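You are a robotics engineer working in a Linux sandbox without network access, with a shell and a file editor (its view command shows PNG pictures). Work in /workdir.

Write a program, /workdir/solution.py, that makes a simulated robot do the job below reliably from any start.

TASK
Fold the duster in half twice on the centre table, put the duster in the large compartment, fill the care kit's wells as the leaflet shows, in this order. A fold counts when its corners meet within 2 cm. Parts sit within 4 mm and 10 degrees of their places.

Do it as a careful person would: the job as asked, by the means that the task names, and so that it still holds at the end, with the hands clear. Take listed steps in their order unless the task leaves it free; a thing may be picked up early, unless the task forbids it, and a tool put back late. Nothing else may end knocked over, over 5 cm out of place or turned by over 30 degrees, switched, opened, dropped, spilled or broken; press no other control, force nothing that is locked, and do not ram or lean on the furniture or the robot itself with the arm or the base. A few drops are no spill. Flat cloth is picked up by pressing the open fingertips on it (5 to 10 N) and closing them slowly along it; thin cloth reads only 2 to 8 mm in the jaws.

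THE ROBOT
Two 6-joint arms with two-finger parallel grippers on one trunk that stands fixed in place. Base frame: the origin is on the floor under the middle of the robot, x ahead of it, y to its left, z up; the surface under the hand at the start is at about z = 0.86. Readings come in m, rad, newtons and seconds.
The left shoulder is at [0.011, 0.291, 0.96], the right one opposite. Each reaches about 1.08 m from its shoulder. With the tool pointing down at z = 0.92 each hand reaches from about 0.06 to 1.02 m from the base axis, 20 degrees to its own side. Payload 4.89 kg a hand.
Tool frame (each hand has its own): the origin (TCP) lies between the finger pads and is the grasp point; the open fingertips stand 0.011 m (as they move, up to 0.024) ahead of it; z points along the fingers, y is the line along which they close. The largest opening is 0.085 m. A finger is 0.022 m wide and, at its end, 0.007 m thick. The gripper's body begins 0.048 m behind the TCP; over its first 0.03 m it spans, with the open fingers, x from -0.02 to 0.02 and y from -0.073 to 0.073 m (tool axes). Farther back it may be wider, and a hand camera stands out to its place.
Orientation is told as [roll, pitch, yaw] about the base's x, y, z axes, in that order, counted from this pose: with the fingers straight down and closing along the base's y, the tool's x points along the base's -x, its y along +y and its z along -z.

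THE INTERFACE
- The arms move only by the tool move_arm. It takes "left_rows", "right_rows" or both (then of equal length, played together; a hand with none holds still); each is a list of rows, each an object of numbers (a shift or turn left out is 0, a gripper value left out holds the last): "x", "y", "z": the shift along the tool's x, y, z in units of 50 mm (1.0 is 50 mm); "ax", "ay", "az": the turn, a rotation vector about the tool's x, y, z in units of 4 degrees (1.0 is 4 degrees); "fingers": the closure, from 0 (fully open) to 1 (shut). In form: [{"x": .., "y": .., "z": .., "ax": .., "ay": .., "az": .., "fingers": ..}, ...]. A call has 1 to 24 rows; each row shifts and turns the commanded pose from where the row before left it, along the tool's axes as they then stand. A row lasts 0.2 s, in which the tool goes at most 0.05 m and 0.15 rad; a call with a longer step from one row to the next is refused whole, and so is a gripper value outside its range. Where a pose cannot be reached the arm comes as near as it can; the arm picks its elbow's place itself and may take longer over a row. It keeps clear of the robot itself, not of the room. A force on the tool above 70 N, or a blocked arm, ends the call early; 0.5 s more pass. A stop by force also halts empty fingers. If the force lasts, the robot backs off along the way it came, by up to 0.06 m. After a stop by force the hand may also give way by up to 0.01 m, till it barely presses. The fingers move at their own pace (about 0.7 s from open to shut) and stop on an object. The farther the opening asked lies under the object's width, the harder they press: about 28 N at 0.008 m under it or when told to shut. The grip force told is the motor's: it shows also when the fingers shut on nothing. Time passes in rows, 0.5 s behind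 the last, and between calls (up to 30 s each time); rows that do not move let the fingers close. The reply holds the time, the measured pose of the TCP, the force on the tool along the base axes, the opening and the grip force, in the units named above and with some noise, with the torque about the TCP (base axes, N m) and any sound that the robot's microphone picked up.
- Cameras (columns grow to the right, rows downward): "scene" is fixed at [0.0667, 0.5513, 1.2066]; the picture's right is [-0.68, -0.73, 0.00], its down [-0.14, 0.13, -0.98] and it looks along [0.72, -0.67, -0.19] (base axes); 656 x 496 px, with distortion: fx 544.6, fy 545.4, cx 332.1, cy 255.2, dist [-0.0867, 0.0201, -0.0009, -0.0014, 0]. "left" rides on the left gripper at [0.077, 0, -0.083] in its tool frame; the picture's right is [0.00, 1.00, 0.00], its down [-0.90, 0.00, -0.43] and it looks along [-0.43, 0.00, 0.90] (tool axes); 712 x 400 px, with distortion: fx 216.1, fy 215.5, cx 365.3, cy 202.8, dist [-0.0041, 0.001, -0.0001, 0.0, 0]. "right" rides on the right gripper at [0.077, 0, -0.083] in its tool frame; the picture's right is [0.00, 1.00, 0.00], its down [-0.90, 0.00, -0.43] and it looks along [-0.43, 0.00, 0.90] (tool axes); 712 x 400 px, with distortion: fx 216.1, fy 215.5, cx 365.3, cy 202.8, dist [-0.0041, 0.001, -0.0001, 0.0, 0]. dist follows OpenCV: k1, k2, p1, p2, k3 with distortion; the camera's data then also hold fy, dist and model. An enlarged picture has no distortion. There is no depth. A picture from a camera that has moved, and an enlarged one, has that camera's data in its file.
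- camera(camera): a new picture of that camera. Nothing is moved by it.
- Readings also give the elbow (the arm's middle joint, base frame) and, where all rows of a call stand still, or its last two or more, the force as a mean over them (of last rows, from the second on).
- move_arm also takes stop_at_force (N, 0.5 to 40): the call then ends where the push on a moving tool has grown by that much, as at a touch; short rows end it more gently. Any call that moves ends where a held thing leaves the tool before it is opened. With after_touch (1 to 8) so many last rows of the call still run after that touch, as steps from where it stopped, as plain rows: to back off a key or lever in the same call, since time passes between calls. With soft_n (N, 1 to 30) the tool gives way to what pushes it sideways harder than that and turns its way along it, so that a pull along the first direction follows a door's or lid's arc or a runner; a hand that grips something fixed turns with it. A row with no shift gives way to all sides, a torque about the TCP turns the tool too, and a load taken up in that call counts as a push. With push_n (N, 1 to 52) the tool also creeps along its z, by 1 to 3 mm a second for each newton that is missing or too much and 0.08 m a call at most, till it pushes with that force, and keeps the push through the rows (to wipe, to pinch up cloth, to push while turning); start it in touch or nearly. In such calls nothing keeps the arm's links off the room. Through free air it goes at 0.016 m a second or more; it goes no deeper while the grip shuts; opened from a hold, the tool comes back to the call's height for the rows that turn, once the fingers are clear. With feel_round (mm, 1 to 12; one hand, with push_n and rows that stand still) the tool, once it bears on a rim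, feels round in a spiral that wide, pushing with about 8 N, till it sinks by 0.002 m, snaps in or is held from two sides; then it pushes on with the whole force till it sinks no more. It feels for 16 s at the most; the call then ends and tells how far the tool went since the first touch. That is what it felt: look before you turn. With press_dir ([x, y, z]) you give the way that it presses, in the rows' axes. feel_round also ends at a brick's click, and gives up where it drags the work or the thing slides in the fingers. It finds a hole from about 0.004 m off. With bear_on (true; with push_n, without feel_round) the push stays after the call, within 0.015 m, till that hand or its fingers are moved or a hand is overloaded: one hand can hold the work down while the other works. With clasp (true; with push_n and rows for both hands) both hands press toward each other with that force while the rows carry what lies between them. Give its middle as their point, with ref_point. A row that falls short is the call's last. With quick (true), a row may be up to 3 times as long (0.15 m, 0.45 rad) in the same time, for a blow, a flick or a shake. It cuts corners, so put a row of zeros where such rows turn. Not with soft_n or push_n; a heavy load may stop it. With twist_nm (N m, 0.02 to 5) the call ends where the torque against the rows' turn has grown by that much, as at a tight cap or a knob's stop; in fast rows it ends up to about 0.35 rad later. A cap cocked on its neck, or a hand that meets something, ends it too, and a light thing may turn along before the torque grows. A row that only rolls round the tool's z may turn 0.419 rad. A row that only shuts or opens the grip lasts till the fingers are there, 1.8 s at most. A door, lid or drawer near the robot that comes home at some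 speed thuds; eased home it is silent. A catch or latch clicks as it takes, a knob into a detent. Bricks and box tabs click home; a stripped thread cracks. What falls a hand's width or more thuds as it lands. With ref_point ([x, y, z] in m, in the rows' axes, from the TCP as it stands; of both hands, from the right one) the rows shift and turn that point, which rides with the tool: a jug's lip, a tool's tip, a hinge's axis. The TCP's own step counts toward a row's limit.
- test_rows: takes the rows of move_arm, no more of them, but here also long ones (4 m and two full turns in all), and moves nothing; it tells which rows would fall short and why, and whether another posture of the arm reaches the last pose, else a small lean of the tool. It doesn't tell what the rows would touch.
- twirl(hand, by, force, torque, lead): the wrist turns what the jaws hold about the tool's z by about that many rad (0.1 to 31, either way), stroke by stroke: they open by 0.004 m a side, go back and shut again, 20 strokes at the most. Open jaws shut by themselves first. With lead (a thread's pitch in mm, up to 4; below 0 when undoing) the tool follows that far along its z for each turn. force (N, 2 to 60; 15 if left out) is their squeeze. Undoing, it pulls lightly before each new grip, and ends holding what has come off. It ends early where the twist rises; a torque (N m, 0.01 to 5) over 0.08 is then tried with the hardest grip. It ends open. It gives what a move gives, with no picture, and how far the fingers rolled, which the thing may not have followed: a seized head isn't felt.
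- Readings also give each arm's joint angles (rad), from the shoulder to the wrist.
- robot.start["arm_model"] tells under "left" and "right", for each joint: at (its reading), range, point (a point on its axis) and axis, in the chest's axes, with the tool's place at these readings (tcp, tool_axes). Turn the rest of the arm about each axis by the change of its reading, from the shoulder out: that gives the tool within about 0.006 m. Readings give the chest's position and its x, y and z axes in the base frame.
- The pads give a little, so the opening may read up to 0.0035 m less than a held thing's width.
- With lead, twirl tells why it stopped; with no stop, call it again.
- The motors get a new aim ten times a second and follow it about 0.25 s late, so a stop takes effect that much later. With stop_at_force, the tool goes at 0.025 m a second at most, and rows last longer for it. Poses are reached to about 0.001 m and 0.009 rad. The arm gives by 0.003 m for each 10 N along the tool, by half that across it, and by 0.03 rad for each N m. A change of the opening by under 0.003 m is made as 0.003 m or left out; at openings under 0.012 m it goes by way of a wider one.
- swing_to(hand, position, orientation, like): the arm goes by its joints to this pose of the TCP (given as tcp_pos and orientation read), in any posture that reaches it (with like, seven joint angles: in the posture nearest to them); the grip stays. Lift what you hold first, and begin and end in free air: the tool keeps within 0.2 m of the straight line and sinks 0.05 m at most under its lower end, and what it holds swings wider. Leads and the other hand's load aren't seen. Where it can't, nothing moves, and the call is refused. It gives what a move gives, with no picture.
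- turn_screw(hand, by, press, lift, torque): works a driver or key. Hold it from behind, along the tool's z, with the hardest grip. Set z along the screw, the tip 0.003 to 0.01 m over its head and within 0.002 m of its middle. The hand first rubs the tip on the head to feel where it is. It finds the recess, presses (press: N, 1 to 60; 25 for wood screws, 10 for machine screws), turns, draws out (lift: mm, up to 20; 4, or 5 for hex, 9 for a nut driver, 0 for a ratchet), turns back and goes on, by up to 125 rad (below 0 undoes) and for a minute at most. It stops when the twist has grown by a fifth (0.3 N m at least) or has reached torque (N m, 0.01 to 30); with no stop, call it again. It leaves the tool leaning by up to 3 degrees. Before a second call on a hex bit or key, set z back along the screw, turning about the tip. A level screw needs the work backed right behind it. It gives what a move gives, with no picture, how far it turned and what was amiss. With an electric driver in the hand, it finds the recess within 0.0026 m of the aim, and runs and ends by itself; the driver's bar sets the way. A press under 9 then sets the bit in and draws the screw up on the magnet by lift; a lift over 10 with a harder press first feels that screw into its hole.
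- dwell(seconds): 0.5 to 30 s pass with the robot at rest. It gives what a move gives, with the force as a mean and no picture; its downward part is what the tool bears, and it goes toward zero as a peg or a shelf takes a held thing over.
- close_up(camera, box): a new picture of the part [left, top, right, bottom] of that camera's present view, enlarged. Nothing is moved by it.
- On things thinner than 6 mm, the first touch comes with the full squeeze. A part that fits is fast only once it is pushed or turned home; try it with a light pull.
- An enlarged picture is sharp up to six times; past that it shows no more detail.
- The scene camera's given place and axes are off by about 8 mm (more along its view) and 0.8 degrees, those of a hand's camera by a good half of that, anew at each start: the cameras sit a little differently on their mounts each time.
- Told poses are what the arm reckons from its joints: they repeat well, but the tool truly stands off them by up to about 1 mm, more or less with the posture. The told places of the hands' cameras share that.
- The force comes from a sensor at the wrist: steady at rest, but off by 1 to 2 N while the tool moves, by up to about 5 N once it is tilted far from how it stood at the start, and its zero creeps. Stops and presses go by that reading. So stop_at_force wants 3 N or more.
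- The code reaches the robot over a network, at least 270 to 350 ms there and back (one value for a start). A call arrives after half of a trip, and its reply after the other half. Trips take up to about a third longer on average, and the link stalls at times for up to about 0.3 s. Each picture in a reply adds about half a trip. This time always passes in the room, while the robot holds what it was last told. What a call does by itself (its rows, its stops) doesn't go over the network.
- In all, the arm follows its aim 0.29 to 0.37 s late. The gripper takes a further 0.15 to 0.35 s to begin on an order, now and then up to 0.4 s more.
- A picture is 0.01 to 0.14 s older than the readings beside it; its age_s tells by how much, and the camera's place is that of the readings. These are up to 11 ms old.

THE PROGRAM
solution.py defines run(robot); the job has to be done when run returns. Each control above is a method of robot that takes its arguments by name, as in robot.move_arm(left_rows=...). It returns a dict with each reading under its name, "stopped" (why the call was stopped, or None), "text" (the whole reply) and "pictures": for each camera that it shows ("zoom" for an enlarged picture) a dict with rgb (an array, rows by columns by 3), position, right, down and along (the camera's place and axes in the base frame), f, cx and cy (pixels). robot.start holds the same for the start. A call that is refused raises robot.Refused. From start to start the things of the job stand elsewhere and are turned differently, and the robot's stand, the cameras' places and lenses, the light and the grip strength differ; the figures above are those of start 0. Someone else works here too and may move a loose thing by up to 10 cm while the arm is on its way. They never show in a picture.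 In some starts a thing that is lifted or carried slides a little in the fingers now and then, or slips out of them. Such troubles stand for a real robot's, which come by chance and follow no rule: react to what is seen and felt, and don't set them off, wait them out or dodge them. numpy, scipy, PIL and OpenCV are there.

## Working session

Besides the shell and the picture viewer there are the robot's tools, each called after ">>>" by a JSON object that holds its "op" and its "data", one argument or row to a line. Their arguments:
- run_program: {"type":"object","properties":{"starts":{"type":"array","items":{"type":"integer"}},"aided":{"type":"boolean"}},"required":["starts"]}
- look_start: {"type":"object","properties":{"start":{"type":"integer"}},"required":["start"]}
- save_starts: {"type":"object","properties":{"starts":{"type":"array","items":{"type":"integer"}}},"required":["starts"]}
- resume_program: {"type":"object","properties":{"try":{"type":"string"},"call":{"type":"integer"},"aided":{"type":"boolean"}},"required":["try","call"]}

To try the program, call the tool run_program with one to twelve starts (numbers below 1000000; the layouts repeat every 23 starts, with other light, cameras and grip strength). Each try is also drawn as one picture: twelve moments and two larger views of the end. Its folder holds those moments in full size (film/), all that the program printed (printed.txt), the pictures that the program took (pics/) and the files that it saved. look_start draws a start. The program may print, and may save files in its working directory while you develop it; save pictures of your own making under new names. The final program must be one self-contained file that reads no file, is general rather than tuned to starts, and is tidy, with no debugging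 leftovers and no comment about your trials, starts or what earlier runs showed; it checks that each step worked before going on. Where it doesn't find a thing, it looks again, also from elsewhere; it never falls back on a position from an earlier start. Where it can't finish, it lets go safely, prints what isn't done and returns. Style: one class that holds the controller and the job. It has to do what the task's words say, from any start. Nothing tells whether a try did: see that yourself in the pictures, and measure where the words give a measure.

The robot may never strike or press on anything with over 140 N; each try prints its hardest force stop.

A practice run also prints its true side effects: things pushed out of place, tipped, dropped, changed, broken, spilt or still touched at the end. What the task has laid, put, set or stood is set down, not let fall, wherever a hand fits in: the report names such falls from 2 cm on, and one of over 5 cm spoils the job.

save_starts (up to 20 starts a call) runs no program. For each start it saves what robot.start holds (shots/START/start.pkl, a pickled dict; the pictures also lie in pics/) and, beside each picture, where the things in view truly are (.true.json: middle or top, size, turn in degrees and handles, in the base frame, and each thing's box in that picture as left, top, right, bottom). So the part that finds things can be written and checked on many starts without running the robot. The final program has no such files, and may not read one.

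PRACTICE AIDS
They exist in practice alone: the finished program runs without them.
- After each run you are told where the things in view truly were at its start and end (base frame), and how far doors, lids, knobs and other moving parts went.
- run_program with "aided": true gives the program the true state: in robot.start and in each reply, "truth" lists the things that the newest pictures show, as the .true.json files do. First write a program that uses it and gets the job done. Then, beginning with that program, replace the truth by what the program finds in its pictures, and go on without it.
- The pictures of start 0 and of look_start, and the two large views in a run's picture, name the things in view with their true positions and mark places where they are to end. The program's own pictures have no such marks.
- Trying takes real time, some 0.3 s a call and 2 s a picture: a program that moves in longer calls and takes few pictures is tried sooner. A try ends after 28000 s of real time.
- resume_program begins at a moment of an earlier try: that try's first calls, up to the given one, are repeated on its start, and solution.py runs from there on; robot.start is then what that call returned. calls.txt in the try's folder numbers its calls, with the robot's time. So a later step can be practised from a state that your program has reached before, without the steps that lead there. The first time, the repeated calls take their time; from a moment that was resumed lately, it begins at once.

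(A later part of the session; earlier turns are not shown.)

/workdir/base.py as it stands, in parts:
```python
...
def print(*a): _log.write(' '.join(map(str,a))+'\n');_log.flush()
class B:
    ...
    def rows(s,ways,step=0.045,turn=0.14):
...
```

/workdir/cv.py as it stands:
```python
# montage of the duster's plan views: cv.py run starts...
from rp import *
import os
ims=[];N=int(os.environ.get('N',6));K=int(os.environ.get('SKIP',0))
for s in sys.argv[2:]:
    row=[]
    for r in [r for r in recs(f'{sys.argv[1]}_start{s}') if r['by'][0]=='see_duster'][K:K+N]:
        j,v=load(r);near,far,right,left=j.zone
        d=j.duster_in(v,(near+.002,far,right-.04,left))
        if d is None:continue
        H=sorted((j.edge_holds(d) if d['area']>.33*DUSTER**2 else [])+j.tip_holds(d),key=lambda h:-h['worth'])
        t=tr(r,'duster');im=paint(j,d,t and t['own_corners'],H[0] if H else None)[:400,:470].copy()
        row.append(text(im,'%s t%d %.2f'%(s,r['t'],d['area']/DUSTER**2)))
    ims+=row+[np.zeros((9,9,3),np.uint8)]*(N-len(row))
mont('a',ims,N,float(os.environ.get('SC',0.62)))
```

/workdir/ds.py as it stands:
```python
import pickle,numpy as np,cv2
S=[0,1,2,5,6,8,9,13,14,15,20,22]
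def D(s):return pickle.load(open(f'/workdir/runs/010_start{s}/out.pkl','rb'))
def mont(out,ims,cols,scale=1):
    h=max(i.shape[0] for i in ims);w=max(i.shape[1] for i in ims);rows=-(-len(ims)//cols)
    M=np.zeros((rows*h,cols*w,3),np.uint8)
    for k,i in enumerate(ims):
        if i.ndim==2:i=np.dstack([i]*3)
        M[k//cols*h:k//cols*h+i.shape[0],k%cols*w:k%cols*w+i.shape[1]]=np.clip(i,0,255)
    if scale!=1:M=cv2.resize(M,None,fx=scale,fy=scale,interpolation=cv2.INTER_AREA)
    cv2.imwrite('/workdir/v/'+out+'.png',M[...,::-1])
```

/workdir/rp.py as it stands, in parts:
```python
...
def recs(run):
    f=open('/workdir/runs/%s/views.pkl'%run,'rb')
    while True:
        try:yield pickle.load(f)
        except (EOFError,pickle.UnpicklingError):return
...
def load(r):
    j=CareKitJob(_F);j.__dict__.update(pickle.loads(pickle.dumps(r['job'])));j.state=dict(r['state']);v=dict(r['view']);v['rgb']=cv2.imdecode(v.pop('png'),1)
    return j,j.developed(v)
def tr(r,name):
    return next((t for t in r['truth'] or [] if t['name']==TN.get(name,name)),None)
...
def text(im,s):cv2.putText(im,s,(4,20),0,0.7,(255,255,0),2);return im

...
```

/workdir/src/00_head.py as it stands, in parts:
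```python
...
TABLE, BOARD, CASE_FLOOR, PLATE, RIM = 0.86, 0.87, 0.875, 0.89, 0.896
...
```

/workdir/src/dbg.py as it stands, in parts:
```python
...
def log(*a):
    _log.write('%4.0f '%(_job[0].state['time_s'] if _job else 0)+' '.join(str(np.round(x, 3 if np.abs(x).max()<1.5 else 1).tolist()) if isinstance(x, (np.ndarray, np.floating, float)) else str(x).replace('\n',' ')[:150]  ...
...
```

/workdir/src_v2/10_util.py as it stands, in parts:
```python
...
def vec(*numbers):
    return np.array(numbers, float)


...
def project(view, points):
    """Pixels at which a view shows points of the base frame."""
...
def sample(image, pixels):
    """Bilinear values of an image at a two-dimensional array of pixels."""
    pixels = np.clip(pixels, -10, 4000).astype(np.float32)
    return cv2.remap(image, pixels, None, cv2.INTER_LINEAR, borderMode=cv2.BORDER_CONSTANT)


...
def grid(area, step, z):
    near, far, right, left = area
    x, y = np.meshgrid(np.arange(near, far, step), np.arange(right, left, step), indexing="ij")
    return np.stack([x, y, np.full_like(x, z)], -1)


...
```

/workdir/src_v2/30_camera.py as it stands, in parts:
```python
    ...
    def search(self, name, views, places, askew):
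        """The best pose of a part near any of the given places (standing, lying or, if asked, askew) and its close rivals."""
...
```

View /workdir/v/a.png

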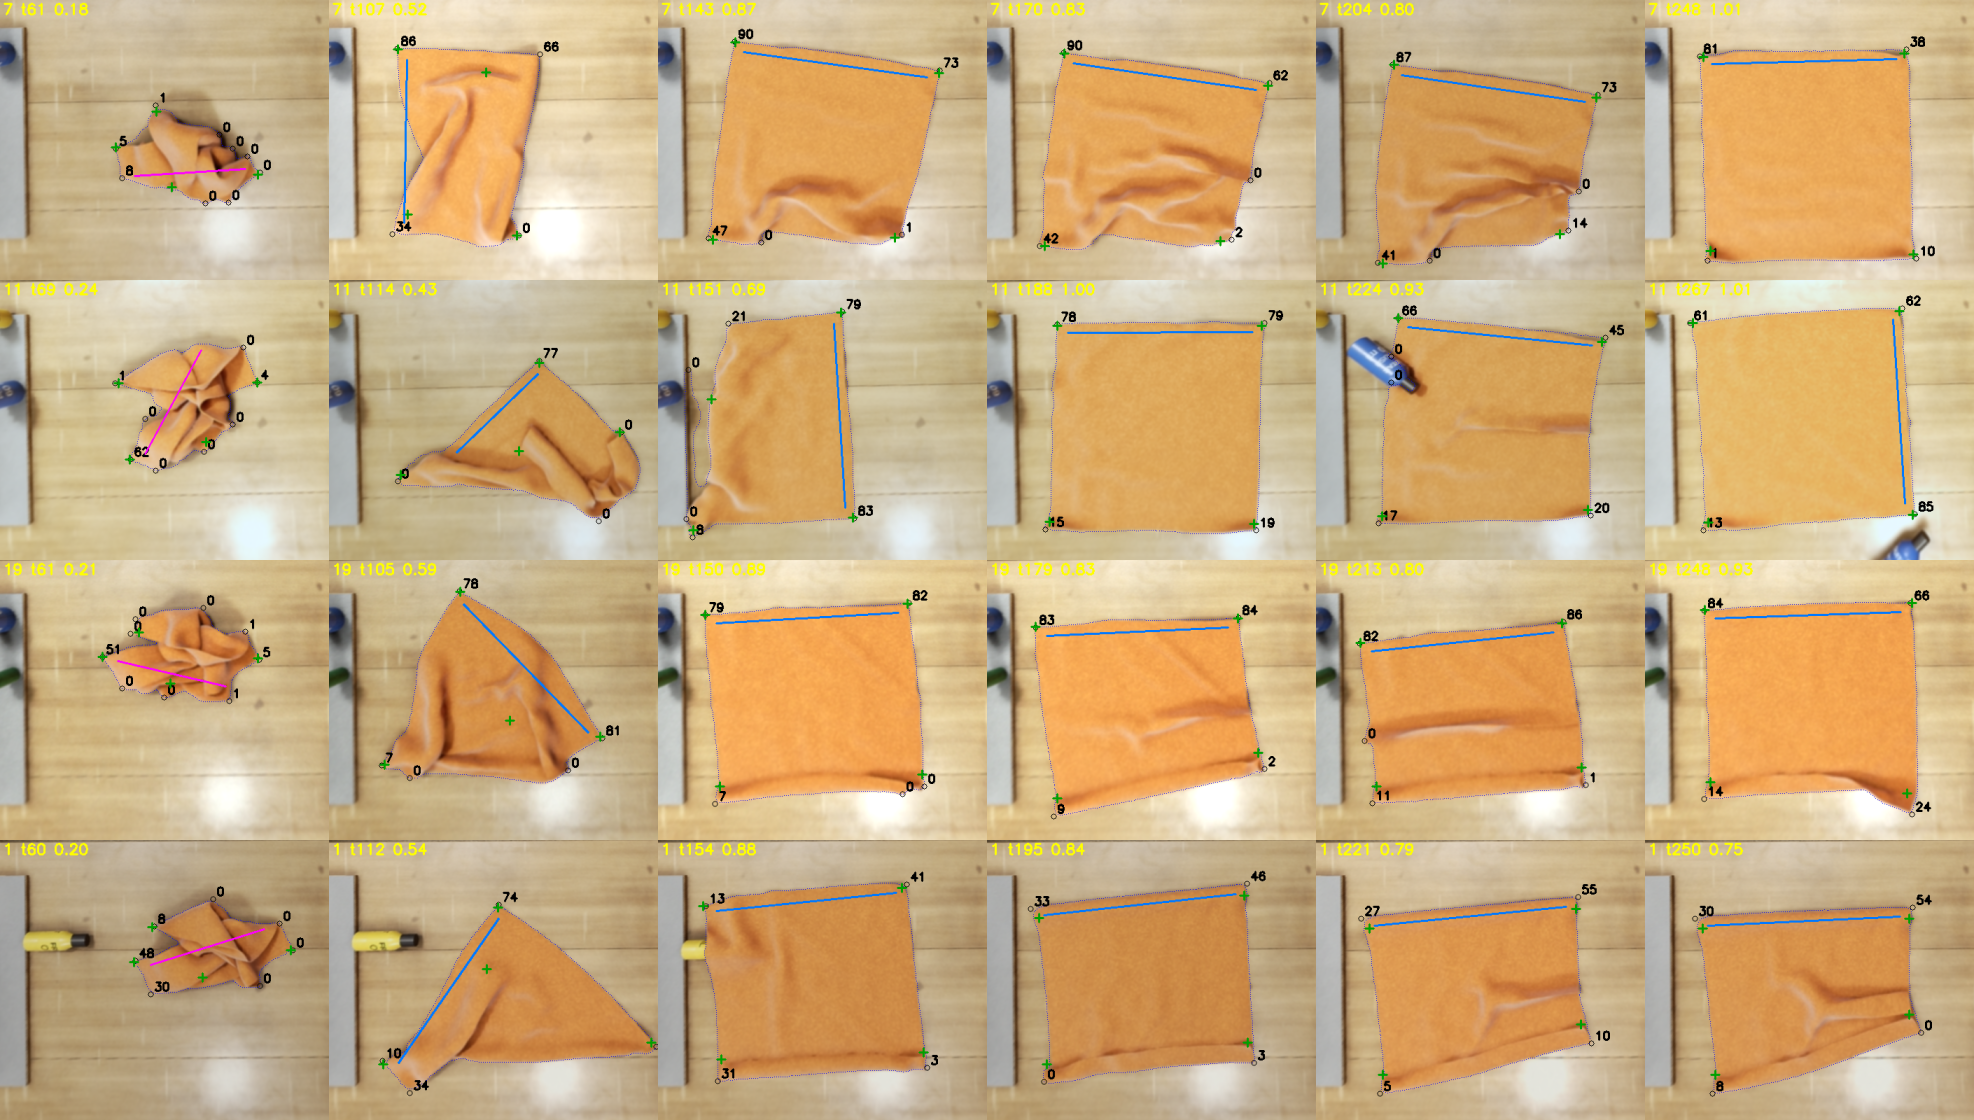

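```bash
cd /workdir && cat > fd.py <<'EOF'
# fold details in the frame of the hands' line: per corner (across, along, z) relative to the tips
import sys,re,glob,numpy as np
want=sys.argv[2]
for f in sorted(glob.glob('runs/%s_start*/log.txt'%sys.argv[1]),key=lambda f:int(re.search(r'start(\d+)',f)[1])):
    on=False
    for l in open(f):
        t=l.split()
        if len(t)<2:continue
        if t[1]=='FOLD':on=t[2]==want;rows=[];head=f.split('/')[1][4:]+' t'+t[0]
        if t[1] in('SPREAD','STOW'):on=False
        if on and t[1] in('pressed','shut','hang','down'):
            P=np.array([list(map(int,m)) for m in re.findall(r'\((-?\d+),(-?\d+),(-?\d+)\)',l)]);C,T=P[:4],P[4:]
            e=(T[1]-T[0])[:2];L=np.linalg.norm(e);e=e/L;n=np.array([e[1],-e[0]])
            R=np.c_[(C[:,:2]-T[0,:2])@n,(C[:,:2]-T[0,:2])@e,C[:,2]-(T[:,2].mean() if t[1]=='hang' else 0)]
            if t[1]=='pressed':order=np.lexsort((R[:,0],R[:,1]>L/2))
            R[R[:,1]>L/2,1]-=L
            rows.append('   %-7s'%t[1]+' '.join('(%4d,%3d,%4d)'%tuple(r) for r in R[order])+' tz %s w%s'%(T[:,2],re.search(r'w (\[.*?\])',l)[1]))
            if t[1]=='down':print(head);print('\n'.join(rows))
EOF
python3 fd.py 017 1
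```

```text
start0 t446
   pressed(-147,-10,   7) ( 111, 28,  12) (-148, 12,   1) ( 143, 13,  10) tz [0 0] w[38.8, 37.9]
   shut   (-132,-12,   6) (  98, 25,  13) (-131, 13,   1) ( 128, 16,   7) tz [2 1] w[2.4, 2.4]
   hang   ( -18,-10,-133) (  -1,  8,-108) (  -2, 12,-132) (  19, 13,-129) tz [169 170] w[2.4, 2.4]
   down   (-129, -8,  26) (-101,  1,   7) (-131, 13,   3) (-123, 18,   1) tz [10 11] w[2.4, 2.4]
start1 t290
   pressed(-150,-20,   1) (  86,-12,   9) (-146,  6,   5) (  92, 13,   3) tz [10 -1] w[38.1, 38.4]
   shut   (-132,-26,   1) (  74,-13,   9) (-129,  8,   5) (  74, 15,   3) tz [6 1] w[2.4, 2.4]
   hang   ( -18,-22,-134) (   6,-13,-134) (  -7,  9,-132) (  22, 11,-121) tz [176 172] w[1.9, 2.4]
   down   (-128,-20,   1) (-102,-15,   1) (-118,  9,   3) ( -83, 14,   3) tz [13 13] w[1.9, 2.4]
start3 t221
   pressed(-149,  0,   1) ( 146,-16,   2) ( -43,-14,  16) ( 130,  6,   4) tz [0 0] w[38.3, 38.3]
   shut   (-131, -5,   1) ( 129,-18,   2) ( -23,-20,  16) ( 135,  9,   1) tz [2 1] w[2.4, 2.4]
   hang   (  -6, -7,-135) (   7,-12,-135) ( -15, 19,-111) ( -15, 11,-127) tz [168 171] w[2.4, 2.4]
   down   ( 127, -7,   1) ( 132,-20,   2) ( 104, 19,   7) ( 141,  8,   1) tz [10 10] w[2.4, 2.4]
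start3 t457
   pressed(-146,-17,   4) ( 137,  1,  11) (-147,  7,   3) ( 134, 13,   1) tz [0 0] w[38.9, 38.1]
   shut   (-129,-20,   3) ( 121, -3,  11) (-130,  9,   3) ( 123, 15,   1) tz [1 1] w[2.4, 2.4]
   hang   ( -16,-20,-127) (  13, -4,-120) ( -22,  2,-133) ( -10,  8,-127) tz [172 167] w[2.4, 2.4]
   down   (-130,-18,   4) (-112,  1,   1) (-131,  8,  20) (-115, 16,  15) tz [13 12] w[2.4, 2.4]
start5 t443
   pressed(-141,-13,  14) ( 137, -2,   1) (-146, 14,   1) ( 138,  6,  25) tz [0 0] w[38.0, 38.9]
   shut   (-124,-13,  14) ( 124, -6,   1) (-130, 14,   1) ( 127, 11,  19) tz [1 2] w[2.3, 2.3]
   hang   ( -27,-14,-120) (  -3, -6,-125) ( -16,  9,-136) (  15,  8,-132) tz [172 168] w[2.3, 2.3]
   down   (-119,-12,  20) (-119, -8,  10) (-132, 12,   5) (-125, 18,   1) tz [12 11] w[2.3, 2.3]
start7 t323
   pressed(-155,-27,   5) ( 132, -4,   1) (-138,  2,  11) ( 145, 10,   1) tz [6 3] w[38.9, 38.4]
   shut   (-151,-26,   4) ( 106,  7,   1) (-123,  6,  11) ( 129, 10,   1) tz [6 5] w[5.3, 4.8]
   hang   (  -3,-32,-141) (  -5,-15,-119) ( -21, -3,-119) (   9, 12,-134) tz [171 175] w[1.9, 2.4]
   down   ( 121,-35,   7) ( 105,-15,   3) ( 109, -6,   1) ( 133,  5,   1) tz [14 14] w[1.9, 2.4]
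start10 t289
   pressed(-143, -5,  18) ( 136,-16,  14) (-146, 19,   1) ( 137, 10,  16) tz [0 0] w[38.8, 38.1]
   shut   (-127, -7,  18) ( 127,-18,  12) (-129, 21,   1) ( 120, 13,  17) tz [2 2] w[2.4, 2.4]
   hang   ( -19, -5,-126) (  16,-12,-128) (  -5, 18,-129) (  12, 11,-127) tz [171 168] w[2.4, 2.4]
   down   (-125, -1,  24) (-121,-18,   1) (-129, 20,   1) (-127, 14,   1) tz [12 10] w[2.4, 2.4]
start11 t267
   pressed(-147,-16,   1) ( 137,-14,  14) (-144, 13,   1) ( 146, 11,   1) tz [0 0] w[38.0, 38.0]
   shut   (-130,-19,   1) ( 121,-12,  14) (-127, 13,   1) ( 129, 17,   1) tz [1 2] w[2.3, 2.0]
   hang   (   9,-17,-128) (  25,-10,-123) (  11, 11,-125) (  15, 18,-131) tz [170 170] w[2.3, 2.0]
   down   (-125,-21,   1) (-120,-14,   1) (-128, 10,   1) (-123, 15,   2) tz [12 12] w[2.3, 2.0]
start14 t613
   pressed(-149,-16,   1) ( 131,  0,   1) (-145, 19,   7) ( 145, 10,   1) tz [ 6 -1] w[38.5, 38.2]
   shut   (-134,-19,   1) ( 120,  3,   1) (-130, 25,   5) ( 129, 10,   1) tz [5 1] w[7.6, 2.5]
   hang   ( -15,  0,-133) ( -32, -6,-131) ( -32, 19,-125) (  -9, 16,-128) tz [170 173] w[2.2, 2.5]
   down   ( 103,-15,  14) ( 130,-17,   1) ( 121, 17,   1) ( 129,  9,   1) tz [14 13] w[2.2, 2.5]
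start16 t518
   pressed(-153,-19,   7) ( 126,-18,  17) (-146, 23,   7) (  89, 12,  12) tz [8 1] w[38.2, 38.2]
   shut   (-133,-22,   7) ( 126,-19,  16) (-129, 21,   7) (  75, 17,  12) tz [6 2] w[2.0, 3.1]
   hang   (   7,-20,-132) (  19,-12,-128) (   4, 17,-133) (  16, 16, -86) tz [177 170] w[2.0, 3.1]
   down   (-133,-19,   7) ( -93,-13,   1) (-129, 18,   7) ( -61, 18,   2) tz [13 12] w[2.0, 3.1]
start17 t362
   pressed(-142,-12,  12) ( 141,  8,  16) (-146, 12,   1) ( 146, 18,   6) tz [1 0] w[37.2, 38.5]
   shut   (-137,-10,  11) ( 137,  6,  14) (-130, 15,   1) ( 129, 23,   4) tz [2 2] w[26.7, 2.5]
   hang   (  32, 59,-155) ( 181,-14,-154) ( -39, 27,-126) ( -23, 50,-120) tz [170 168] w[26.5, 2.5]
   down   (-222, 98,  12) ( -21,-16,  10) (-117, 50,  22) (-108, 48,  24) tz [12 13] w[26.5, 2.5]
start19 t324
   pressed(-153,-14,   1) (  94,-13,   3) (-149, 14,   1) (  93, 13,   8) tz [5 0] w[38.1, 38.8]
   shut   (-133,-17,   1) (  84,-12,   3) (-131, 13,   1) (  75, 16,   9) tz [3 2] w[2.4, 2.4]
   hang   (  -1,-16,-126) (  16,-11,-124) (  -6, 10,-132) (  23, 13,-121) tz [174 172] w[2.4, 2.4]
   down   (-131,-11,   1) (-102,-10,   1) (-124, 15,   1) ( -86, 18,   1) tz [12 15] w[2.4, 2.4]
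```

```bash
cd /workdir && python3 fd.py 017 2; grep -B8 -A3 -m1 "not found" runs/017_start11/log.txt | cut -c1-190
```

```text
start1 t333
   pressed(-147, 23,   1) (-142, -3,   1) ( 147, 15,   2) ( 152,-19,   5) tz [1 0] w[45.6, 45.6]
   shut   (-130, 23,   1) (-125, -4,   1) ( 130, 17,   3) ( 136,-18,   3) tz [4 2] w[5.1, 4.0]
   hang   (  -8, 16,-134) (  -5,-46,-165) (  19,  8,-132) ( -15, 49,-160) tz [171 169] w[3.5, 2.4]
   down   (-135, 11,   1) (-164, 45,   2) (-111, 17,   1) (-154, 32,  12) tz [17 11] w[3.5, 2.4]
start3 t268
   pressed(-153,-16,   2) (-140,-11,   1) ( 139,-11,   1) ( 149, 25,   7) tz [ 0 -1] w[44.8, 45.9]
   shut   (-132,-19,   3) (-122,-12,   1) ( 127, -6,   1) ( 136, 27,   8) tz [2 2] w[2.4, 6.5]
   hang   (  -7,-15,-132) (  -5, 46,-162) (   0, 10,-127) (   2,-61,-161) tz [170 172] w[2.4, 3.2]
   down   (-133,-12,   1) (-160, 53,   1) (-111,  4,   1) (-151,-52,   1) tz [13 14] w[2.4, 3.2]
start7 t368
   pressed(-147,-22,   6) (-127, -4,   3) ( 127, -3,   1) ( 138,-28,   1) tz [5 0] w[45.6, 45.1]
   shut   (-129,-23,   6) (-108, -7,   2) ( 114,  1,   1) ( 117,-27,   1) tz [6 3] w[7.2, 7.6]
   hang   (  -6,-22,-134) (  -1, -3,-112) (   0,  0,-128) (  12,-23,-126) tz [172 170] w[5.6, 1.9]
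   down   (-129,-18,   9) (-114, -4,   5) (-127,  0,   9) (-108,-20,   3) tz [15 15] w[5.6, 1.9]
start10 t326
   pressed(-150,  6,   1) (-133, 11,  24) ( 143, 16,   1) ( 150, 19,   1) tz [1 1] w[45.2, 45.6]
   shut   (-135, 14,   1) (-113, 13,  25) ( 125, 19,   1) ( 129, 21,   1) tz [3 4] w[2.4, 2.7]
   hang   ( -36,-38,-166) ( -29, 14,-119) (  20,-52,-171) (   1,  9,-135) tz [172 172] w[2.4, 2.4]
   down   (-166,-42,   2) (-117,  9,  21) (-147, 40,   1) (-107, 22,  10) tz [14 14] w[2.4, 2.4]
start11 t304
   pressed(-148, -9,   3) (-142,-14,   1) ( 145,-10,   1) ( 151,-16,   1) tz [2 2] w[45.2, 45.2]
   shut   (-132,  0,   3) (-126, -7,   1) ( 130, -6,   1) ( 134,-16,   1) tz [6 4] w[7.3, 3.3]
   hang   ( -12, -8,-137) (  -4,-16,-127) (  -1,  6,-137) (  -3,-17,-133) tz [172 171] w[5.6, 3.3]
   down   (-132, -9,   7) (-123,-24,   2) (-129,  8,   3) (-122,-22,   2) tz [15 15] w[5.9, 3.3]
start16 t558
   pressed(-145, 20,   7) (-139,-19,   1) ( 150, 17,   7) ( 150,-48,   2) tz [1 1] w[45.6, 45.2]
   shut   (-131, 14,   7) (-132,-36,   1) ( 130, 26,   7) ( 143,-50,   2) tz [3 3] w[7.0, 2.3]
   hang   ( -11, 12,-131) ( -27, 20,-174) (  -8, 18,-130) ( -22, 15,-164) tz [171 169] w[6.2, 2.3]
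   down   (-130, 10,   6) (-171, 24,   4) (-105, 31,   6) (-149, 18,   9) tz [15 10] w[5.9, 2.3]
 562 SPREAD tips False 0.037 0.03 (-1, -1) c1:75 c3:44 span 236
 572 pressed 0.38 (84,363,2) (158,238,10) (119,289,43) (346,307,24) | tips (96,197,2) (302,315,0) w [38.0, 38.9] F [[0, -2, 7], [-1, 0, 7]]
 581 shut 0.33 (96,382,23) (160,235,9) (109,284,43) (340,323,17) | tips (96,197,4) (302,315,2) w [6.9, 1.3] F 
 583 lifted 0.35 (90,380,19) (160,229,9) (111,288,39) (347,310,41) | tips (95,197,30) (302,315,27) w [5.3, 1.3] F 
 586 STOP stopped in row 11 (left hand): the held thing left the tool; the commanded pose is now the measured one [] [(0.709, -0.78), (0.68, -1.36)]
 586 hang 0.28 (12,141,-79) (-26,-18,-262) (-106,144,-196) (25,139,39) | tips (0,97,269) (75,320,267) w [0.001, 0.001] F 
 594 laid 0.28 (64,190,-850) (64,171,-859) (-144,148,-859) (-43,1,-855) | tips (326,63,26) (331,300,26) w [0.001, 0.001] F 
 596 opened 0.28 (64,190,-850) (64,171,-859) (-144,148,-859) (-43,1,-855) | tips (326,63,27) (331,300,26) w [30.4, 30.4] F 
 614 TROUBLE the duster was not found
 617 opened 0.28 (64,190,-850) (64,171,-859) (-144,148,-859) (-43,1,-855) | tips (-142,-258,286) (186,410,367) w [30.0, 30.4] F 
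 631 TROUBLE the duster was not found
 635 opened 0.28 (64,190,-850) (64,171,-859) (-144,148,-859) (-43,1,-855) | tips (-141,-258,286) (186,409,366) w [30.0, 30.4] F 
```

```bash
cd /workdir && cat > tmp/a.py <<'EOF'
from rp import *
ims=[]
for s,ts in ((11,(304,348)),(7,(368,415)),(3,(268,493)),(10,(326,372)),(5,(480,)),(0,(480,))):
    R=[r for r in recs(f'017_start{s}') if r['by'][0]=='see_duster']
    for t in ts:
        r=min(R,key=lambda r:abs(r['t']-t));j,v=load(r);C=np.array(tr(r,'duster')['own_corners'])
        m=vec(*tr(r,'duster')['centre']);cells=grid((m[0]-.18,m[0]+.18,m[1]-.18,m[1]+.18),.0008,TABLE+.003)
        im=sample(v['rgb'],project(v,cells)).copy()
        for p in C:cv2.drawMarker(im,tuple(np.round((p-cells[0,0])[1::-1]/.0008).astype(int).tolist()),(0,120,0),0,7,1)
        ims.append(text(im,'%d t%d'%(s,r['t'])))
mont('a',ims,5,.85)
EOF
PYTHONPATH=.:$PYTHONPATH python3 tmp/a.py
```

```text
(no output)
```

View /workdir/v/a.png

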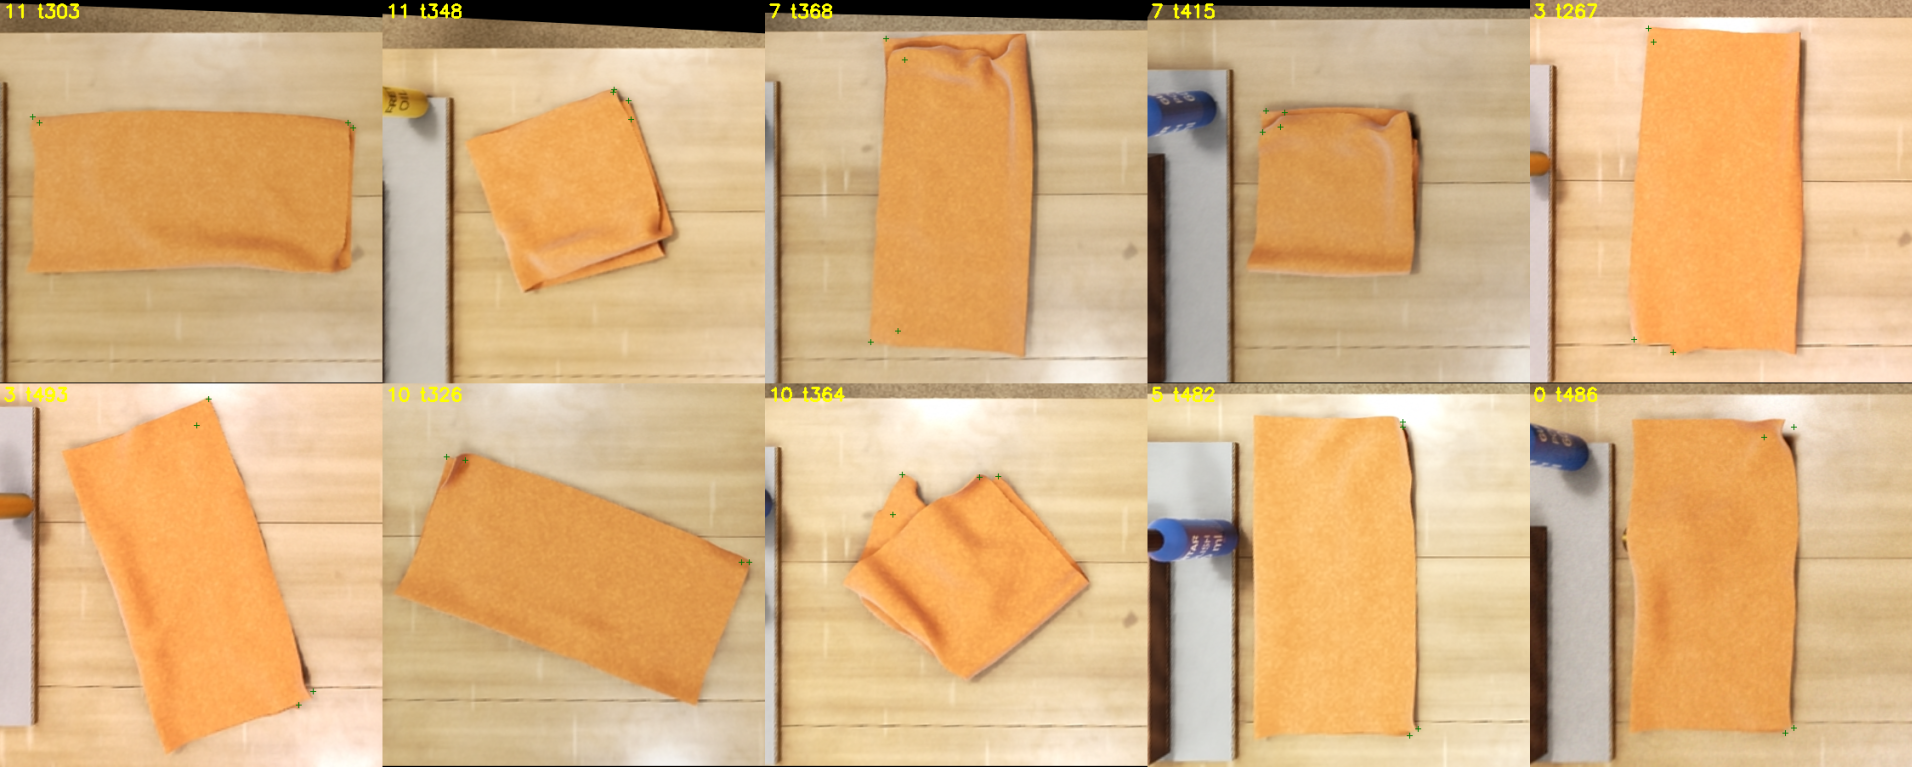

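```bash
cd /workdir && cat > tmp/a.py <<'EOF'
import pickle,glob,numpy as np
A=[]
for f in sorted(glob.glob('runs/016_start*/exp.pkl')):
    F=open(f,'rb')
    while True:
        try:R=pickle.load(F);R['f']=f[14:16];A.append(R)
        except EOFError:break
for R in A:
    if 'left' not in R:continue
    v=R['v'];aw=R['away'];p=R['pair'];o=[i for i in range(4) if i not in p];T=R['down'][1]
    def rel(k):return ' '.join('(%3d,%3d,%2d)'%((R[k][0][i]-t)@aw*1000,(R[k][0][i]-t)@R['line']*1000*s,(R[k][0][i][2]-.86)*1000) for i,t,s in zip(p,T,(1,-1)))
    print(R['f'],'o%d h%2d l%.1f'%(v['opening']*1000,v['h']*1000,v['lean']),'w',np.round(R['down'][2]*1000,1),'z0',((R['before'][0][p,2]-.86)*1000).astype(int),'dn',rel('down'),'left',rel('left'),(v['post']+' '+rel('post')) if 'post' in R else '','trail',((R['before'][0][o,2]-.86)*1000).astype(int),((R['left'][0][o,2]-.86)*1000).astype(int))
EOF
python3 tmp/a.py | cut -c1-215
```

```text
10 o38 h 8 l0.5 w [2. 0.] z0 [15  5] dn ( -4,-14,18) (-74, 98, 5) left (-10,-12,26) (-74, 97, 5) pat (-19,-12,18) (-74, 97, 5) trail [13  1] [10  7]
10 o27 h18 l0.0 w [2.  2.4] z0 [ 7 10] dn (  0,  1,30) (  0,-19,17) left (-21, -7,17) (-13,-17, 9) pat (-21, -8,16) (-21,-14, 8) trail [18  5] [1 1]
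10 o38 h30 l0.0 w [2.4 1.5] z0 [1 1] dn (  0, -8,29) ( 21,  4, 5) left (-15, -7, 1) ( 21,  4, 6)  trail [ 8 16] [ 9 13]
10 o27 h18 l0.8 w [2. 2.] z0 [13  9] dn (-12,  2,30) (  7,-10,11) left (-23,-13, 8) ( -4,-10,17)  trail [1 6] [2 1]
10 o50 h18 l0.0 w [ 2.4 10. ] z0 [2 1] dn (  0,-12,17) (  0,-13,16) left (-16,-12, 3) (-15,-14, 2)  trail [17  8] [7 8]
10 o50 h18 l0.8 w [3.2 8.8] z0 [8 7] dn ( -6,-12,23) ( -1,-13,15) left (-21,-15, 6) (-34, -9, 3)  trail [3 2] [1 1]
10 o50 h30 l0.0 w [2.7 3.2] z0 [1 1] dn (  9,-15,11) (-12,-12, 1) left ( -1, -9,12) (-12,-22, 2) sweep (-10,-10, 3) (-60,-17, 1) trail [5 7] [ 41 -48]
10 o50 h 8 l0.5 w [2.4 4.1] z0 [ 9 26] dn ( -6,-18,21) ( -9,-16,27) left ( -9,-17,21) (-20,-17,24) pat (-16,-12,17) (-27,-16,11) trail [3 1] [1 5]
11 o38 h 8 l0.0 w [2.  2.3] z0 [1 1] dn (  0,-15,10) (  0, -6,16) left (-11,-18, 1) (-20,-10, 3)  trail [3 4] [1 1]
11 o50 h 8 l0.5 w [9.9 2.6] z0 [1 1] dn ( -1,-13, 8) (  0,-17,10) left (-17, -8, 2) ( -4,-17, 5) pat (-17, -8, 2) ( -1,-19, 7) trail [1 3] [1 1]
11 o38 h18 l0.5 w [2.3 2. ] z0 [1 1] dn (  9,-14, 2) (  1,-11, 7) left (  9,-13, 2) ( -1,-14, 9)  trail [7 2] [1 1]
11 o38 h30 l0.0 w [2.6 2. ] z0 [1 1] dn (  2,-16, 8) (  6, -9, 3) left (  4,-16, 1) (  0, -9, 1) pat (  4,-17, 1) (  0, -9, 1) trail [2 9] [ 8 14]
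11 o38 h18 l0.5 w [2. 2.] z0 [16  1] dn (-13,-11,22) (  0,-12,18) left (-15, -4,15) (-12, -9, 5) pat (-17, -8, 8) (-21,-10, 5) trail [17  1] [13 14]
17 o38 h 8 l0.0 w [2.  2.5] z0 [3 2] dn (  0, -9,28) (  0,-16, 9) left (-25, -9,17) (-16,-14, 4)  trail [32 23] [16  1]
17 o38 h 8 l0.0 w [2.5 2.5] z0 [16  1] dn (  0,  0,35) (  0,-15,10) left (-20, -7,25) (-10,-16, 4) pat (-23,-10,22) (-20,-16, 2) trail [17  4] [6 1]
17 o50 h18 l0.5 w [3.2 2.7] z0 [9 1] dn ( -5,-14,29) (  0,-17,18) left (-26, -7,14) (-37,-20, 7)  trail [22  2] [22  1]
17 o27 h18 l0.5 w [1.5 2.5] z0 [20  1] dn ( -6, -9,31) (  0,-14,17) left (-17,-16,22) (-11,-12, 2) pat (-18,-17,21) (-18,-12, 2) trail [14  4] [14  1]
17 o27 h18 l0.0 w [2.  1.5] z0 [14  1] dn (  0,-11,29) ( -1, -2, 4) left ( -5,-21,16) (-10, -3, 3)  trail [21  2] [2 1]
17 o38 h 8 l0.5 w [2.  2.5] z0 [2 1] dn ( -3,-23, 2) (  0,-15, 6) left ( -1,-20, 2) ( -7,-13, 2) sweep (-51,-13, 2) (-31,-14, 1) trail [16  3] [38  1]
17 o20 h18 l0.0 w [3.2 2. ] z0 [35  1] dn ( -1,-22,26) (-111,281, 2) left (  1,-29,20) (-152,277,-6) sweep (-64,-28,15) (-156,262,-49) trail [2 1] [   1 -114]
17 o20 h30 l0.0 w [2.7 2. ] z0 [6 1] dn (-176,-11,-838) (-91,131,-859) left (-176,-11,-838) (-91,131,-859)  trail [21 16] [-859 -849]
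18 o27 h30 l0.0 w [2.  1.6] z0 [1 8] dn (  0,-17,27) (  0,-15,46) left (-18,-21, 9) (-21,-15, 9) pat (-15,-24, 6) (-21,-15, 9) trail [8 4] [1 1]
18 o27 h18 l0.5 w [2.4 2. ] z0 [1 1] dn ( 17,-14, 4) (  0, -7, 6) left ( 17,-14, 5) (  7, -5, 1)  trail [6 9] [7 3]
18 o50 h 8 l0.5 w [3.2 2.4] z0 [ 3 13] dn ( 24, -7, 1) (-12,-15, 1) left ( 21, -8, 2) (-16,-16, 1)  trail [1 5] [9 4]
18 o27 h18 l0.5 w [1.6 3.6] z0 [4 9] dn ( 65,-11,19) ( -2,-15,21) left ( 68,-11,19) (  6,-20, 4)  trail [2 1] [15  1]
18 o50 h18 l0.8 w [2. 2.] z0 [15  1] dn ( -9, -9,19) (  3,-13,15) left (-17, -5, 5) (  8,-13, 3) pat (-17, -5, 5) (  9,-12, 1) trail [ 4 19] [2 1]
18 o50 h18 l0.8 w [1.6 2.4] z0 [16  1] dn (-12,-13, 0) (  3,-12,12) left (-17,-20, 5) (-17,  0, 2) pat (-17,-20, 5) (-25,  3, 2) trail [2 6] [ 9 15]
18 o50 h18 l0.5 w [2.8 2.4] z0 [15  9] dn ( -7,-13,32) ( -8,  0,35) left (-22,-12, 6) (-21, -1,21)  trail [5 2] [8 1]
18 o27 h30 l0.0 w [1.6 2.4] z0 [8 1] dn (  7, -7,27) (  0,-13,32) left (-22,-12,17) (-33,-13, 2)  trail [21  6] [17 11]
18 o20 h30 l0.8 w [2.  2.8] z0 [11 17] dn (-10,-13,28) ( -5, -5,34) left ( -6,-11, 5) (-18,  3,17) pat ( -6,-11, 5) (-19,  2,12) trail [17  2] [12  1]
18 o38 h30 l0.5 w [2.4 2.4] z0 [12  1] dn (-10, -9,49) (  0,-12,32) left (-26,-15,18) (-27,-12, 2) sweep (-77, -3,25) (-27, -8, 3) trail [12  5] [11  8]
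18 o27 h 8 l0.0 w [1.6 2. ] z0 [ 6 11] dn ( -1,-14,23) (  0,-11,20) left (-14,-15,12) ( -9,-14,14)  trail [25  3] [12  1]
18 o27 h30 l0.8 w [2.8 2.4] z0 [12  1] dn (-12, -1,32) (  0,-13,29) left (-10,-11,12) (-23,  0, 3) pat (-10,-11,12) (-29,  3, 4) trail [14 12] [13  7]
18 o27 h18 l0.5 w [1.6 2. ] z0 [ 7 13] dn ( -6,-14,32) ( -4,-11,28) left (-14,-14,11) (-10,-16,15) sweep (-14,-14,11) (-25,-15,10) trail [12  4] [10  1]
21 o50 h 8 l0.0 w [3.2 2.9] z0 [1 5] dn ( -1, -7, 7) (  0,-12,17) left (-18, -8, 2) (-30,-10, 6) pat (-18, -8, 2) (-34, -9, 8) trail [1 1] [ 2 16]
21 o20 h18 l0.8 w [1.6 1.9] z0 [ 2 16] dn ( -1,-14,23) ( -7,  0,35) left (-27, -8,10) (-14,  0,20)  trail [2 8] [1 5]
21 o50 h18 l0.0 w [11.2  2.9] z0 [1 8] dn ( -1,-15,15) (  0,-16,30) left (-29,-11, 3) (-33,-11,19) sweep (-42,-10, 3) (-60,-12,10) trail [ 8 20] [1 1]
21 o50 h 8 l0.8 w [21.8 20.5] z0 [2 1] dn (-138,-14, 2) (-53,  6, 1) left (-138,-14, 2) (-53,  6, 1) pat (-138,-14, 2) (-53,  6, 1) trail [ 3 10] [ 3 16]
26 o50 h30 l0.0 w [ 2.9 10.4] z0 [1 1] dn (  0,-14,30) (  0,-11,29) left (-36,-15,10) (-15, -8, 2)  trail [4 1] [1 1]
26 o38 h18 l0.0 w [2.3 2.1] z0 [1 1] dn (-62, 89, 1) (  0,-11,16) left (-62, 89, 1) (-24, -4, 1) sweep (-81,105, 1) (-29, -8, 1) trail [3 4] [1 6]
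26 o50 h 8 l0.5 w [2.1 2.1] z0 [9 7] dn (  0,-15, 9) ( 35,-17, 5) left ( -2,-15,12) ( 38,-17, 4) pat ( -9,-11, 7) ( 37,-17, 4) trail [15 14] [1 1]
26 o50 h 8 l0.5 w [2.9 2.3] z0 [1 1] dn (  1,  0, 2) (  0,-15, 9) left (  1,  0, 2) (-16,-11, 2) sweep (-46,  8, 2) (-21, -8, 1) trail [7 4] [17  1]
26 o38 h30 l0.5 w [2.9 2.1] z0 [16  2] dn ( -8, -7,52) ( 10,-36,20) left (-39,-10,13) ( -4,-39,15) pat (-39,-10,13) ( -2,-42,12) trail [1 2] [1 1]
26 o50 h18 l0.5 w [2.3 1.6] z0 [1 1] dn (  2,-14, 4) ( -4, -6,29) left (  1,-14, 2) ( -6, -9,19) sweep (-34,-16, 7) (-62, -4, 9) trail [13 14] [27  1]
26 o50 h30 l0.0 w [4.7 2.3] z0 [28  0] dn (  0, -3,51) (  0,  0,32) left (-47,-13,19) ( -3, -3, 6) pat (-51,-12,20) (-17,  0, 1) trail [9 7] [4 9]
28 o27 h 8 l0.0 w [2.1 2.1] z0 [1 8] dn (  0, -7, 7) (  7,-14, 7) left ( -9, -5, 4) ( -3,-15,13)  trail [ 6 25] [ 1 16]
28 o50 h 8 l0.0 w [10.1  2.9] z0 [ 1 16] dn ( -2,-14, 9) (  0, -8,21) left (-13, -7, 2) (-20, -8,12) pat (-12, -7, 2) (-23,-10, 9) trail [13  4] [6 1]
28 o50 h 8 l0.8 w [2.5 2.9] z0 [1 6] dn ( -3,-11,12) ( -7, -7,15) left (-38,-13, 7) (-30, -7,12)  trail [2 9] [1 1]
28 o20 h30 l0.5 w [3.6 3.2] z0 [1 1] dn (-41,  8, 1) (-53,-38, 1) left (-41,  8, 1) (-53,-38, 1)  trail [12  8] [8 8]
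28 o50 h 8 l0.0 w [2.9 1.5] z0 [8 8] dn (  0, -9,18) (-74, 72, 1) left (-20,-13,11) (-73, 71, 1) pat (-20,-13,11) (-73, 71, 1) trail [1 1] [ 9 24]
28 o38 h 8 l0.8 w [2.5 2.1] z0 [11 23] dn (  2, -4, 6) ( -2,-12, 2) left (-24,-14, 5) (  0,-25, 2)  trail [ 1 11] [1 1]
28 o38 h30 l0.8 w [2.5 2.1] z0 [1 1] dn (  2,-21,26) ( 24, -8, 2) left (-15,-27, 4) ( 24, -8, 2) pat (-19,-28, 2) ( 24, -8, 2) trail [5 2] [ 1 11]
3/ o50 h18 l0.8 w [2.7 2.4] z0 [1 3] dn (  0,-13,18) (  1,-16, 2) left (-22, -5, 2) (  1,-16, 2) pat (-26, -5, 1) (  1,-16, 2) trail [ 4 12] [1 1]
3/ o38 h 8 l0.5 w [2.4 3.5] z0 [1 1] dn (  0,-13, 9) (  2, -3, 5) left (-14,-13, 3) ( 12,-14, 3)  trail [1 2] [1 1]
3/ o27 h18 l0.8 w [2.7 1.6] z0 [1 1] dn (  0,-16,19) ( 44,-16, 2) left (-17,-12, 2) ( 44,-16, 2)  trail [3 3] [1 1]
3/ o38 h 8 l0.8 w [1.9 1.6] z0 [1 1] dn ( -6, -4, 1) (  7,-19, 1) left (-19, -5, 1) ( -5,-20, 4)  trail [2 2] [1 4]
33 o50 h30 l0.5 w [10.9  2.3] z0 [1 9] dn ( -1,-16,31) ( -3,-11,36) left (-31,-10, 3) (-39,-12, 4) sweep (-49, -4, 3) (-41,-13, 3) trail [9 1] [ 1 13]
33 o50 h18 l0.0 w [10.1  2.7] z0 [ 1 13] dn (  0,-15,24) (  0,-13,22) left (-30,-10, 1) (-21,-12, 8) pat (-32,-10, 1) (-19, -3, 2) trail [3 3] [1 2]
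33 o50 h18 l0.0 w [2.3 2.3] z0 [2 1] dn (  6,-15, 5) (  2,-16, 2) left (  7,-14, 8) (  3,-16, 2) pat ( 15,-11, 3) ( -1,-19, 2) trail [1 6] [ 1 19]
33 o27 h18 l0.5 w [1.6 1.6] z0 [ 1 18] dn ( 12, -6,16) (  0,-16,17) left ( 12, -7, 6) ( -9,-14,10) pat ( 12, -7, 6) ( -8,-16, 7) trail [2 3] [1 1]
33 o50 h18 l0.0 w [2.3 2.3] z0 [1 1] dn (  5,-17, 4) (  7,-14, 2) left (  6,-17, 6) (  8,-14, 2) sweep (  5,-16, 3) (  2,-12, 3) trail [6 7] [1 4]
34 o20 h 8 l0.0 w [15.6 15.6] z0 [16  2] dn (-85,261,12) (197,-51, 2) left (-85,262,12) (197,-43, 2)  trail [15  1] [15  1]
34 o50 h30 l0.5 w [9.5 3.2] z0 [15  1] dn ( -1,-12,18) ( -1,-17,31) left (-21,-14, 4) (-32,-12, 4)  trail [ 2 12] [5 2]
34 o38 h 8 l0.5 w [2.4 2. ] z0 [16  1] dn ( -5, -8,23) (  2,-17, 2) left (-16,-13, 6) ( -6,-16, 4) sweep (-58,-14, 1) (-59, -5, 8) trail [4 7] [1 7]
34 o38 h18 l0.5 w [2.  2.7] z0 [1 7] dn ( 11,-16, 6) ( -1,-10,21) left ( 12,-12, 2) (-16, -9,15) pat ( 13, -9, 2) (-17,-10, 9) trail [1 8] [13  2]
34 o27 h30 l0.0 w [2.4 3.2] z0 [17  2] dn (  0,-14,45) (  0, -3,35) left (-18,-11,22) (-18,-14, 6)  trail [2 9] [1 6]
34 o38 h30 l0.0 w [2.  2.4] z0 [1 6] dn (  0,-18,18) (  0,-14,38) left (  2,-16, 6) (-32, -9,14)  trail [22  6] [18  3]
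34 o38 h30 l0.8 w [2.4 2. ] z0 [18  3] dn ( -8,-18,39) (  5,-13,16) left (-27,-17,14) ( -5,-14,10)  trail [ 6 14] [ 1 13]
34 o20 h18 l0.8 w [1.5 2. ] z0 [ 1 13] dn (  9, -9,18) ( -7, -8,26) left (  9, -7,11) (-21, -9, 3)  trail [14 10] [13  1]
34 o27 h 8 l0.5 w [2.4 2. ] z0 [13  1] dn ( -4,-13,20) (  2, -7, 7) left (-10,-20, 1) (  4,-15,14)  trail [11  3] [1 3]
34 o27 h 8 l0.5 w [2.4 2.4] z0 [1 3] dn (  6,-18, 2) (  0,-15, 9) left ( 12,-18, 3) ( -8,-12,13) sweep ( -7,-16, 3) (-56, -8, 7) trail [ 1 14] [13  1]
40 o38 h18 l0.8 w [2.4 2. ] z0 [1 1] dn (  1,-11,16) ( -5, -5,24) left (-23,-10, 2) (-26,-14, 2) pat (-29, -9, 2) (-26,-14, 2) trail [27 21] [2 4]
40 o38 h 8 l0.5 w [3.7 2.4] z0 [4 2] dn ( -4, -2,16) ( -1, -8,10) left ( -9, -7,15) (-32, -9, 8)  trail [2 2] [1 1]
40 o50 h 8 l0.5 w [2.4 2.7] z0 [1 1] dn (  1,-13, 1) ( -1,-14, 9) left (-25,-11, 3) (-31,-16, 5) sweep (-45,-11, 1) (-52, -6, 2) trail [ 8 15] [5 9]
40 o27 h18 l0.0 w [2.4 2.4] z0 [10  8] dn (  2,-11,14) (  0, -9,31) left (  0,-10,15) ( -8,-13,19) sweep (-50, -9,11) (-60, -9, 5) trail [1 2] [17  1]
40 o50 h18 l0.0 w [2.4 8.8] z0 [17  1] dn (  1, -8, 5) ( -2, -8,20) left ( -3,-10, 2) (-18, -6, 2)  trail [ 5 11] [1 2]
40 o50 h 8 l0.5 w [2.7 2.7] z0 [2 1] dn ( 21,-14,12) (  9,-15, 1) left ( 24,-12,11) ( -5,-16, 1) sweep (-19, -9, 7) (-55,-19, 1) trail [2 2] [ 5 22]
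40 o50 h30 l0.8 w [2.7 2. ] z0 [ 5 15] dn ( -9,  0,39) ( -6,-28,37) left (-31, -4,17) (-33,-30, 4) sweep (-58,  4, 3) (-33,-33, 3) trail [ 1 16] [ 3 10]
5/ o50 h30 l0.0 w [2.3 9.7] z0 [1 1] dn (  0,-18,31) ( -1,-11,31) left (-18,-10, 1) (-31,-11, 3)  trail [1 1] [1 6]
5/ o38 h 8 l0.0 w [2.7 2.3] z0 [6 1] dn (  0,-10,17) (  0,-14, 6) left (-27,-13, 8) (-19,-16, 9)  trail [3 1] [1 1]
5/ o27 h18 l0.0 w [1.7 1.7] z0 [1 1] dn (  5,-24, 3) ( -1,-11, 5) left (  7,-23, 3) (-13,-10, 4) pat (  7,-24, 3) ( -8,  2, 3) trail [9 8] [4 5]
5/ o27 h18 l0.0 w [1.7 1.7] z0 [5 5] dn (  0,-12,35) ( 10,-11,16) left (-22,-14, 6) ( -9,-14, 6)  trail [3 3] [1 1]
5/ o50 h18 l0.5 w [10.7 10.5] z0 [1 1] dn ( -3,-14,16) (  0,-14,22) left (-22,-12, 3) (-20,-11, 3) sweep (-38,-11, 3) (-45,-13, 5) trail [6 6] [1 4]
5/ o50 h 8 l0.8 w [2.3 2.3] z0 [4 1] dn (-11,  0,20) (  4,-15, 2) left (-35, -8,16) (-11,-16, 9)  trail [5 3] [1 1]
5/ o38 h 8 l0.0 w [2.3 2.3] z0 [1 1] dn (  3,-19, 1) (  0,-14, 6) left ( -2,-19, 2) ( -4,-11, 1) pat ( -2,-19, 2) ( -4,-12, 1) trail [ 9 16] [ 5 19]
5/ o38 h18 l0.5 w [3.2 2.3] z0 [1 3] dn (  0,-12,15) ( 12,-12, 7) left (  0,-16, 6) ( 11,-10, 9)  trail [13  2] [ 1 14]
5/ o20 h30 l0.5 w [2.1 1.7] z0 [14  1] dn ( -7,-14,46) ( 10,-10,18) left (-21,-24, 9) ( -3, -2, 7)  trail [9 6] [13  1]
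5/ o50 h30 l0.0 w [2.7 2.3] z0 [ 1 13] dn (  0,-14,34) (  4,-37,12) left ( -3,-13, 5) (  6,-36,11)  trail [7 9] [ 1 10]
```

```bash
cd /workdir && N=8 SC=0.52 python3 cv.py 017 0 4 5 14 16 17
```

```text
(no output)
```

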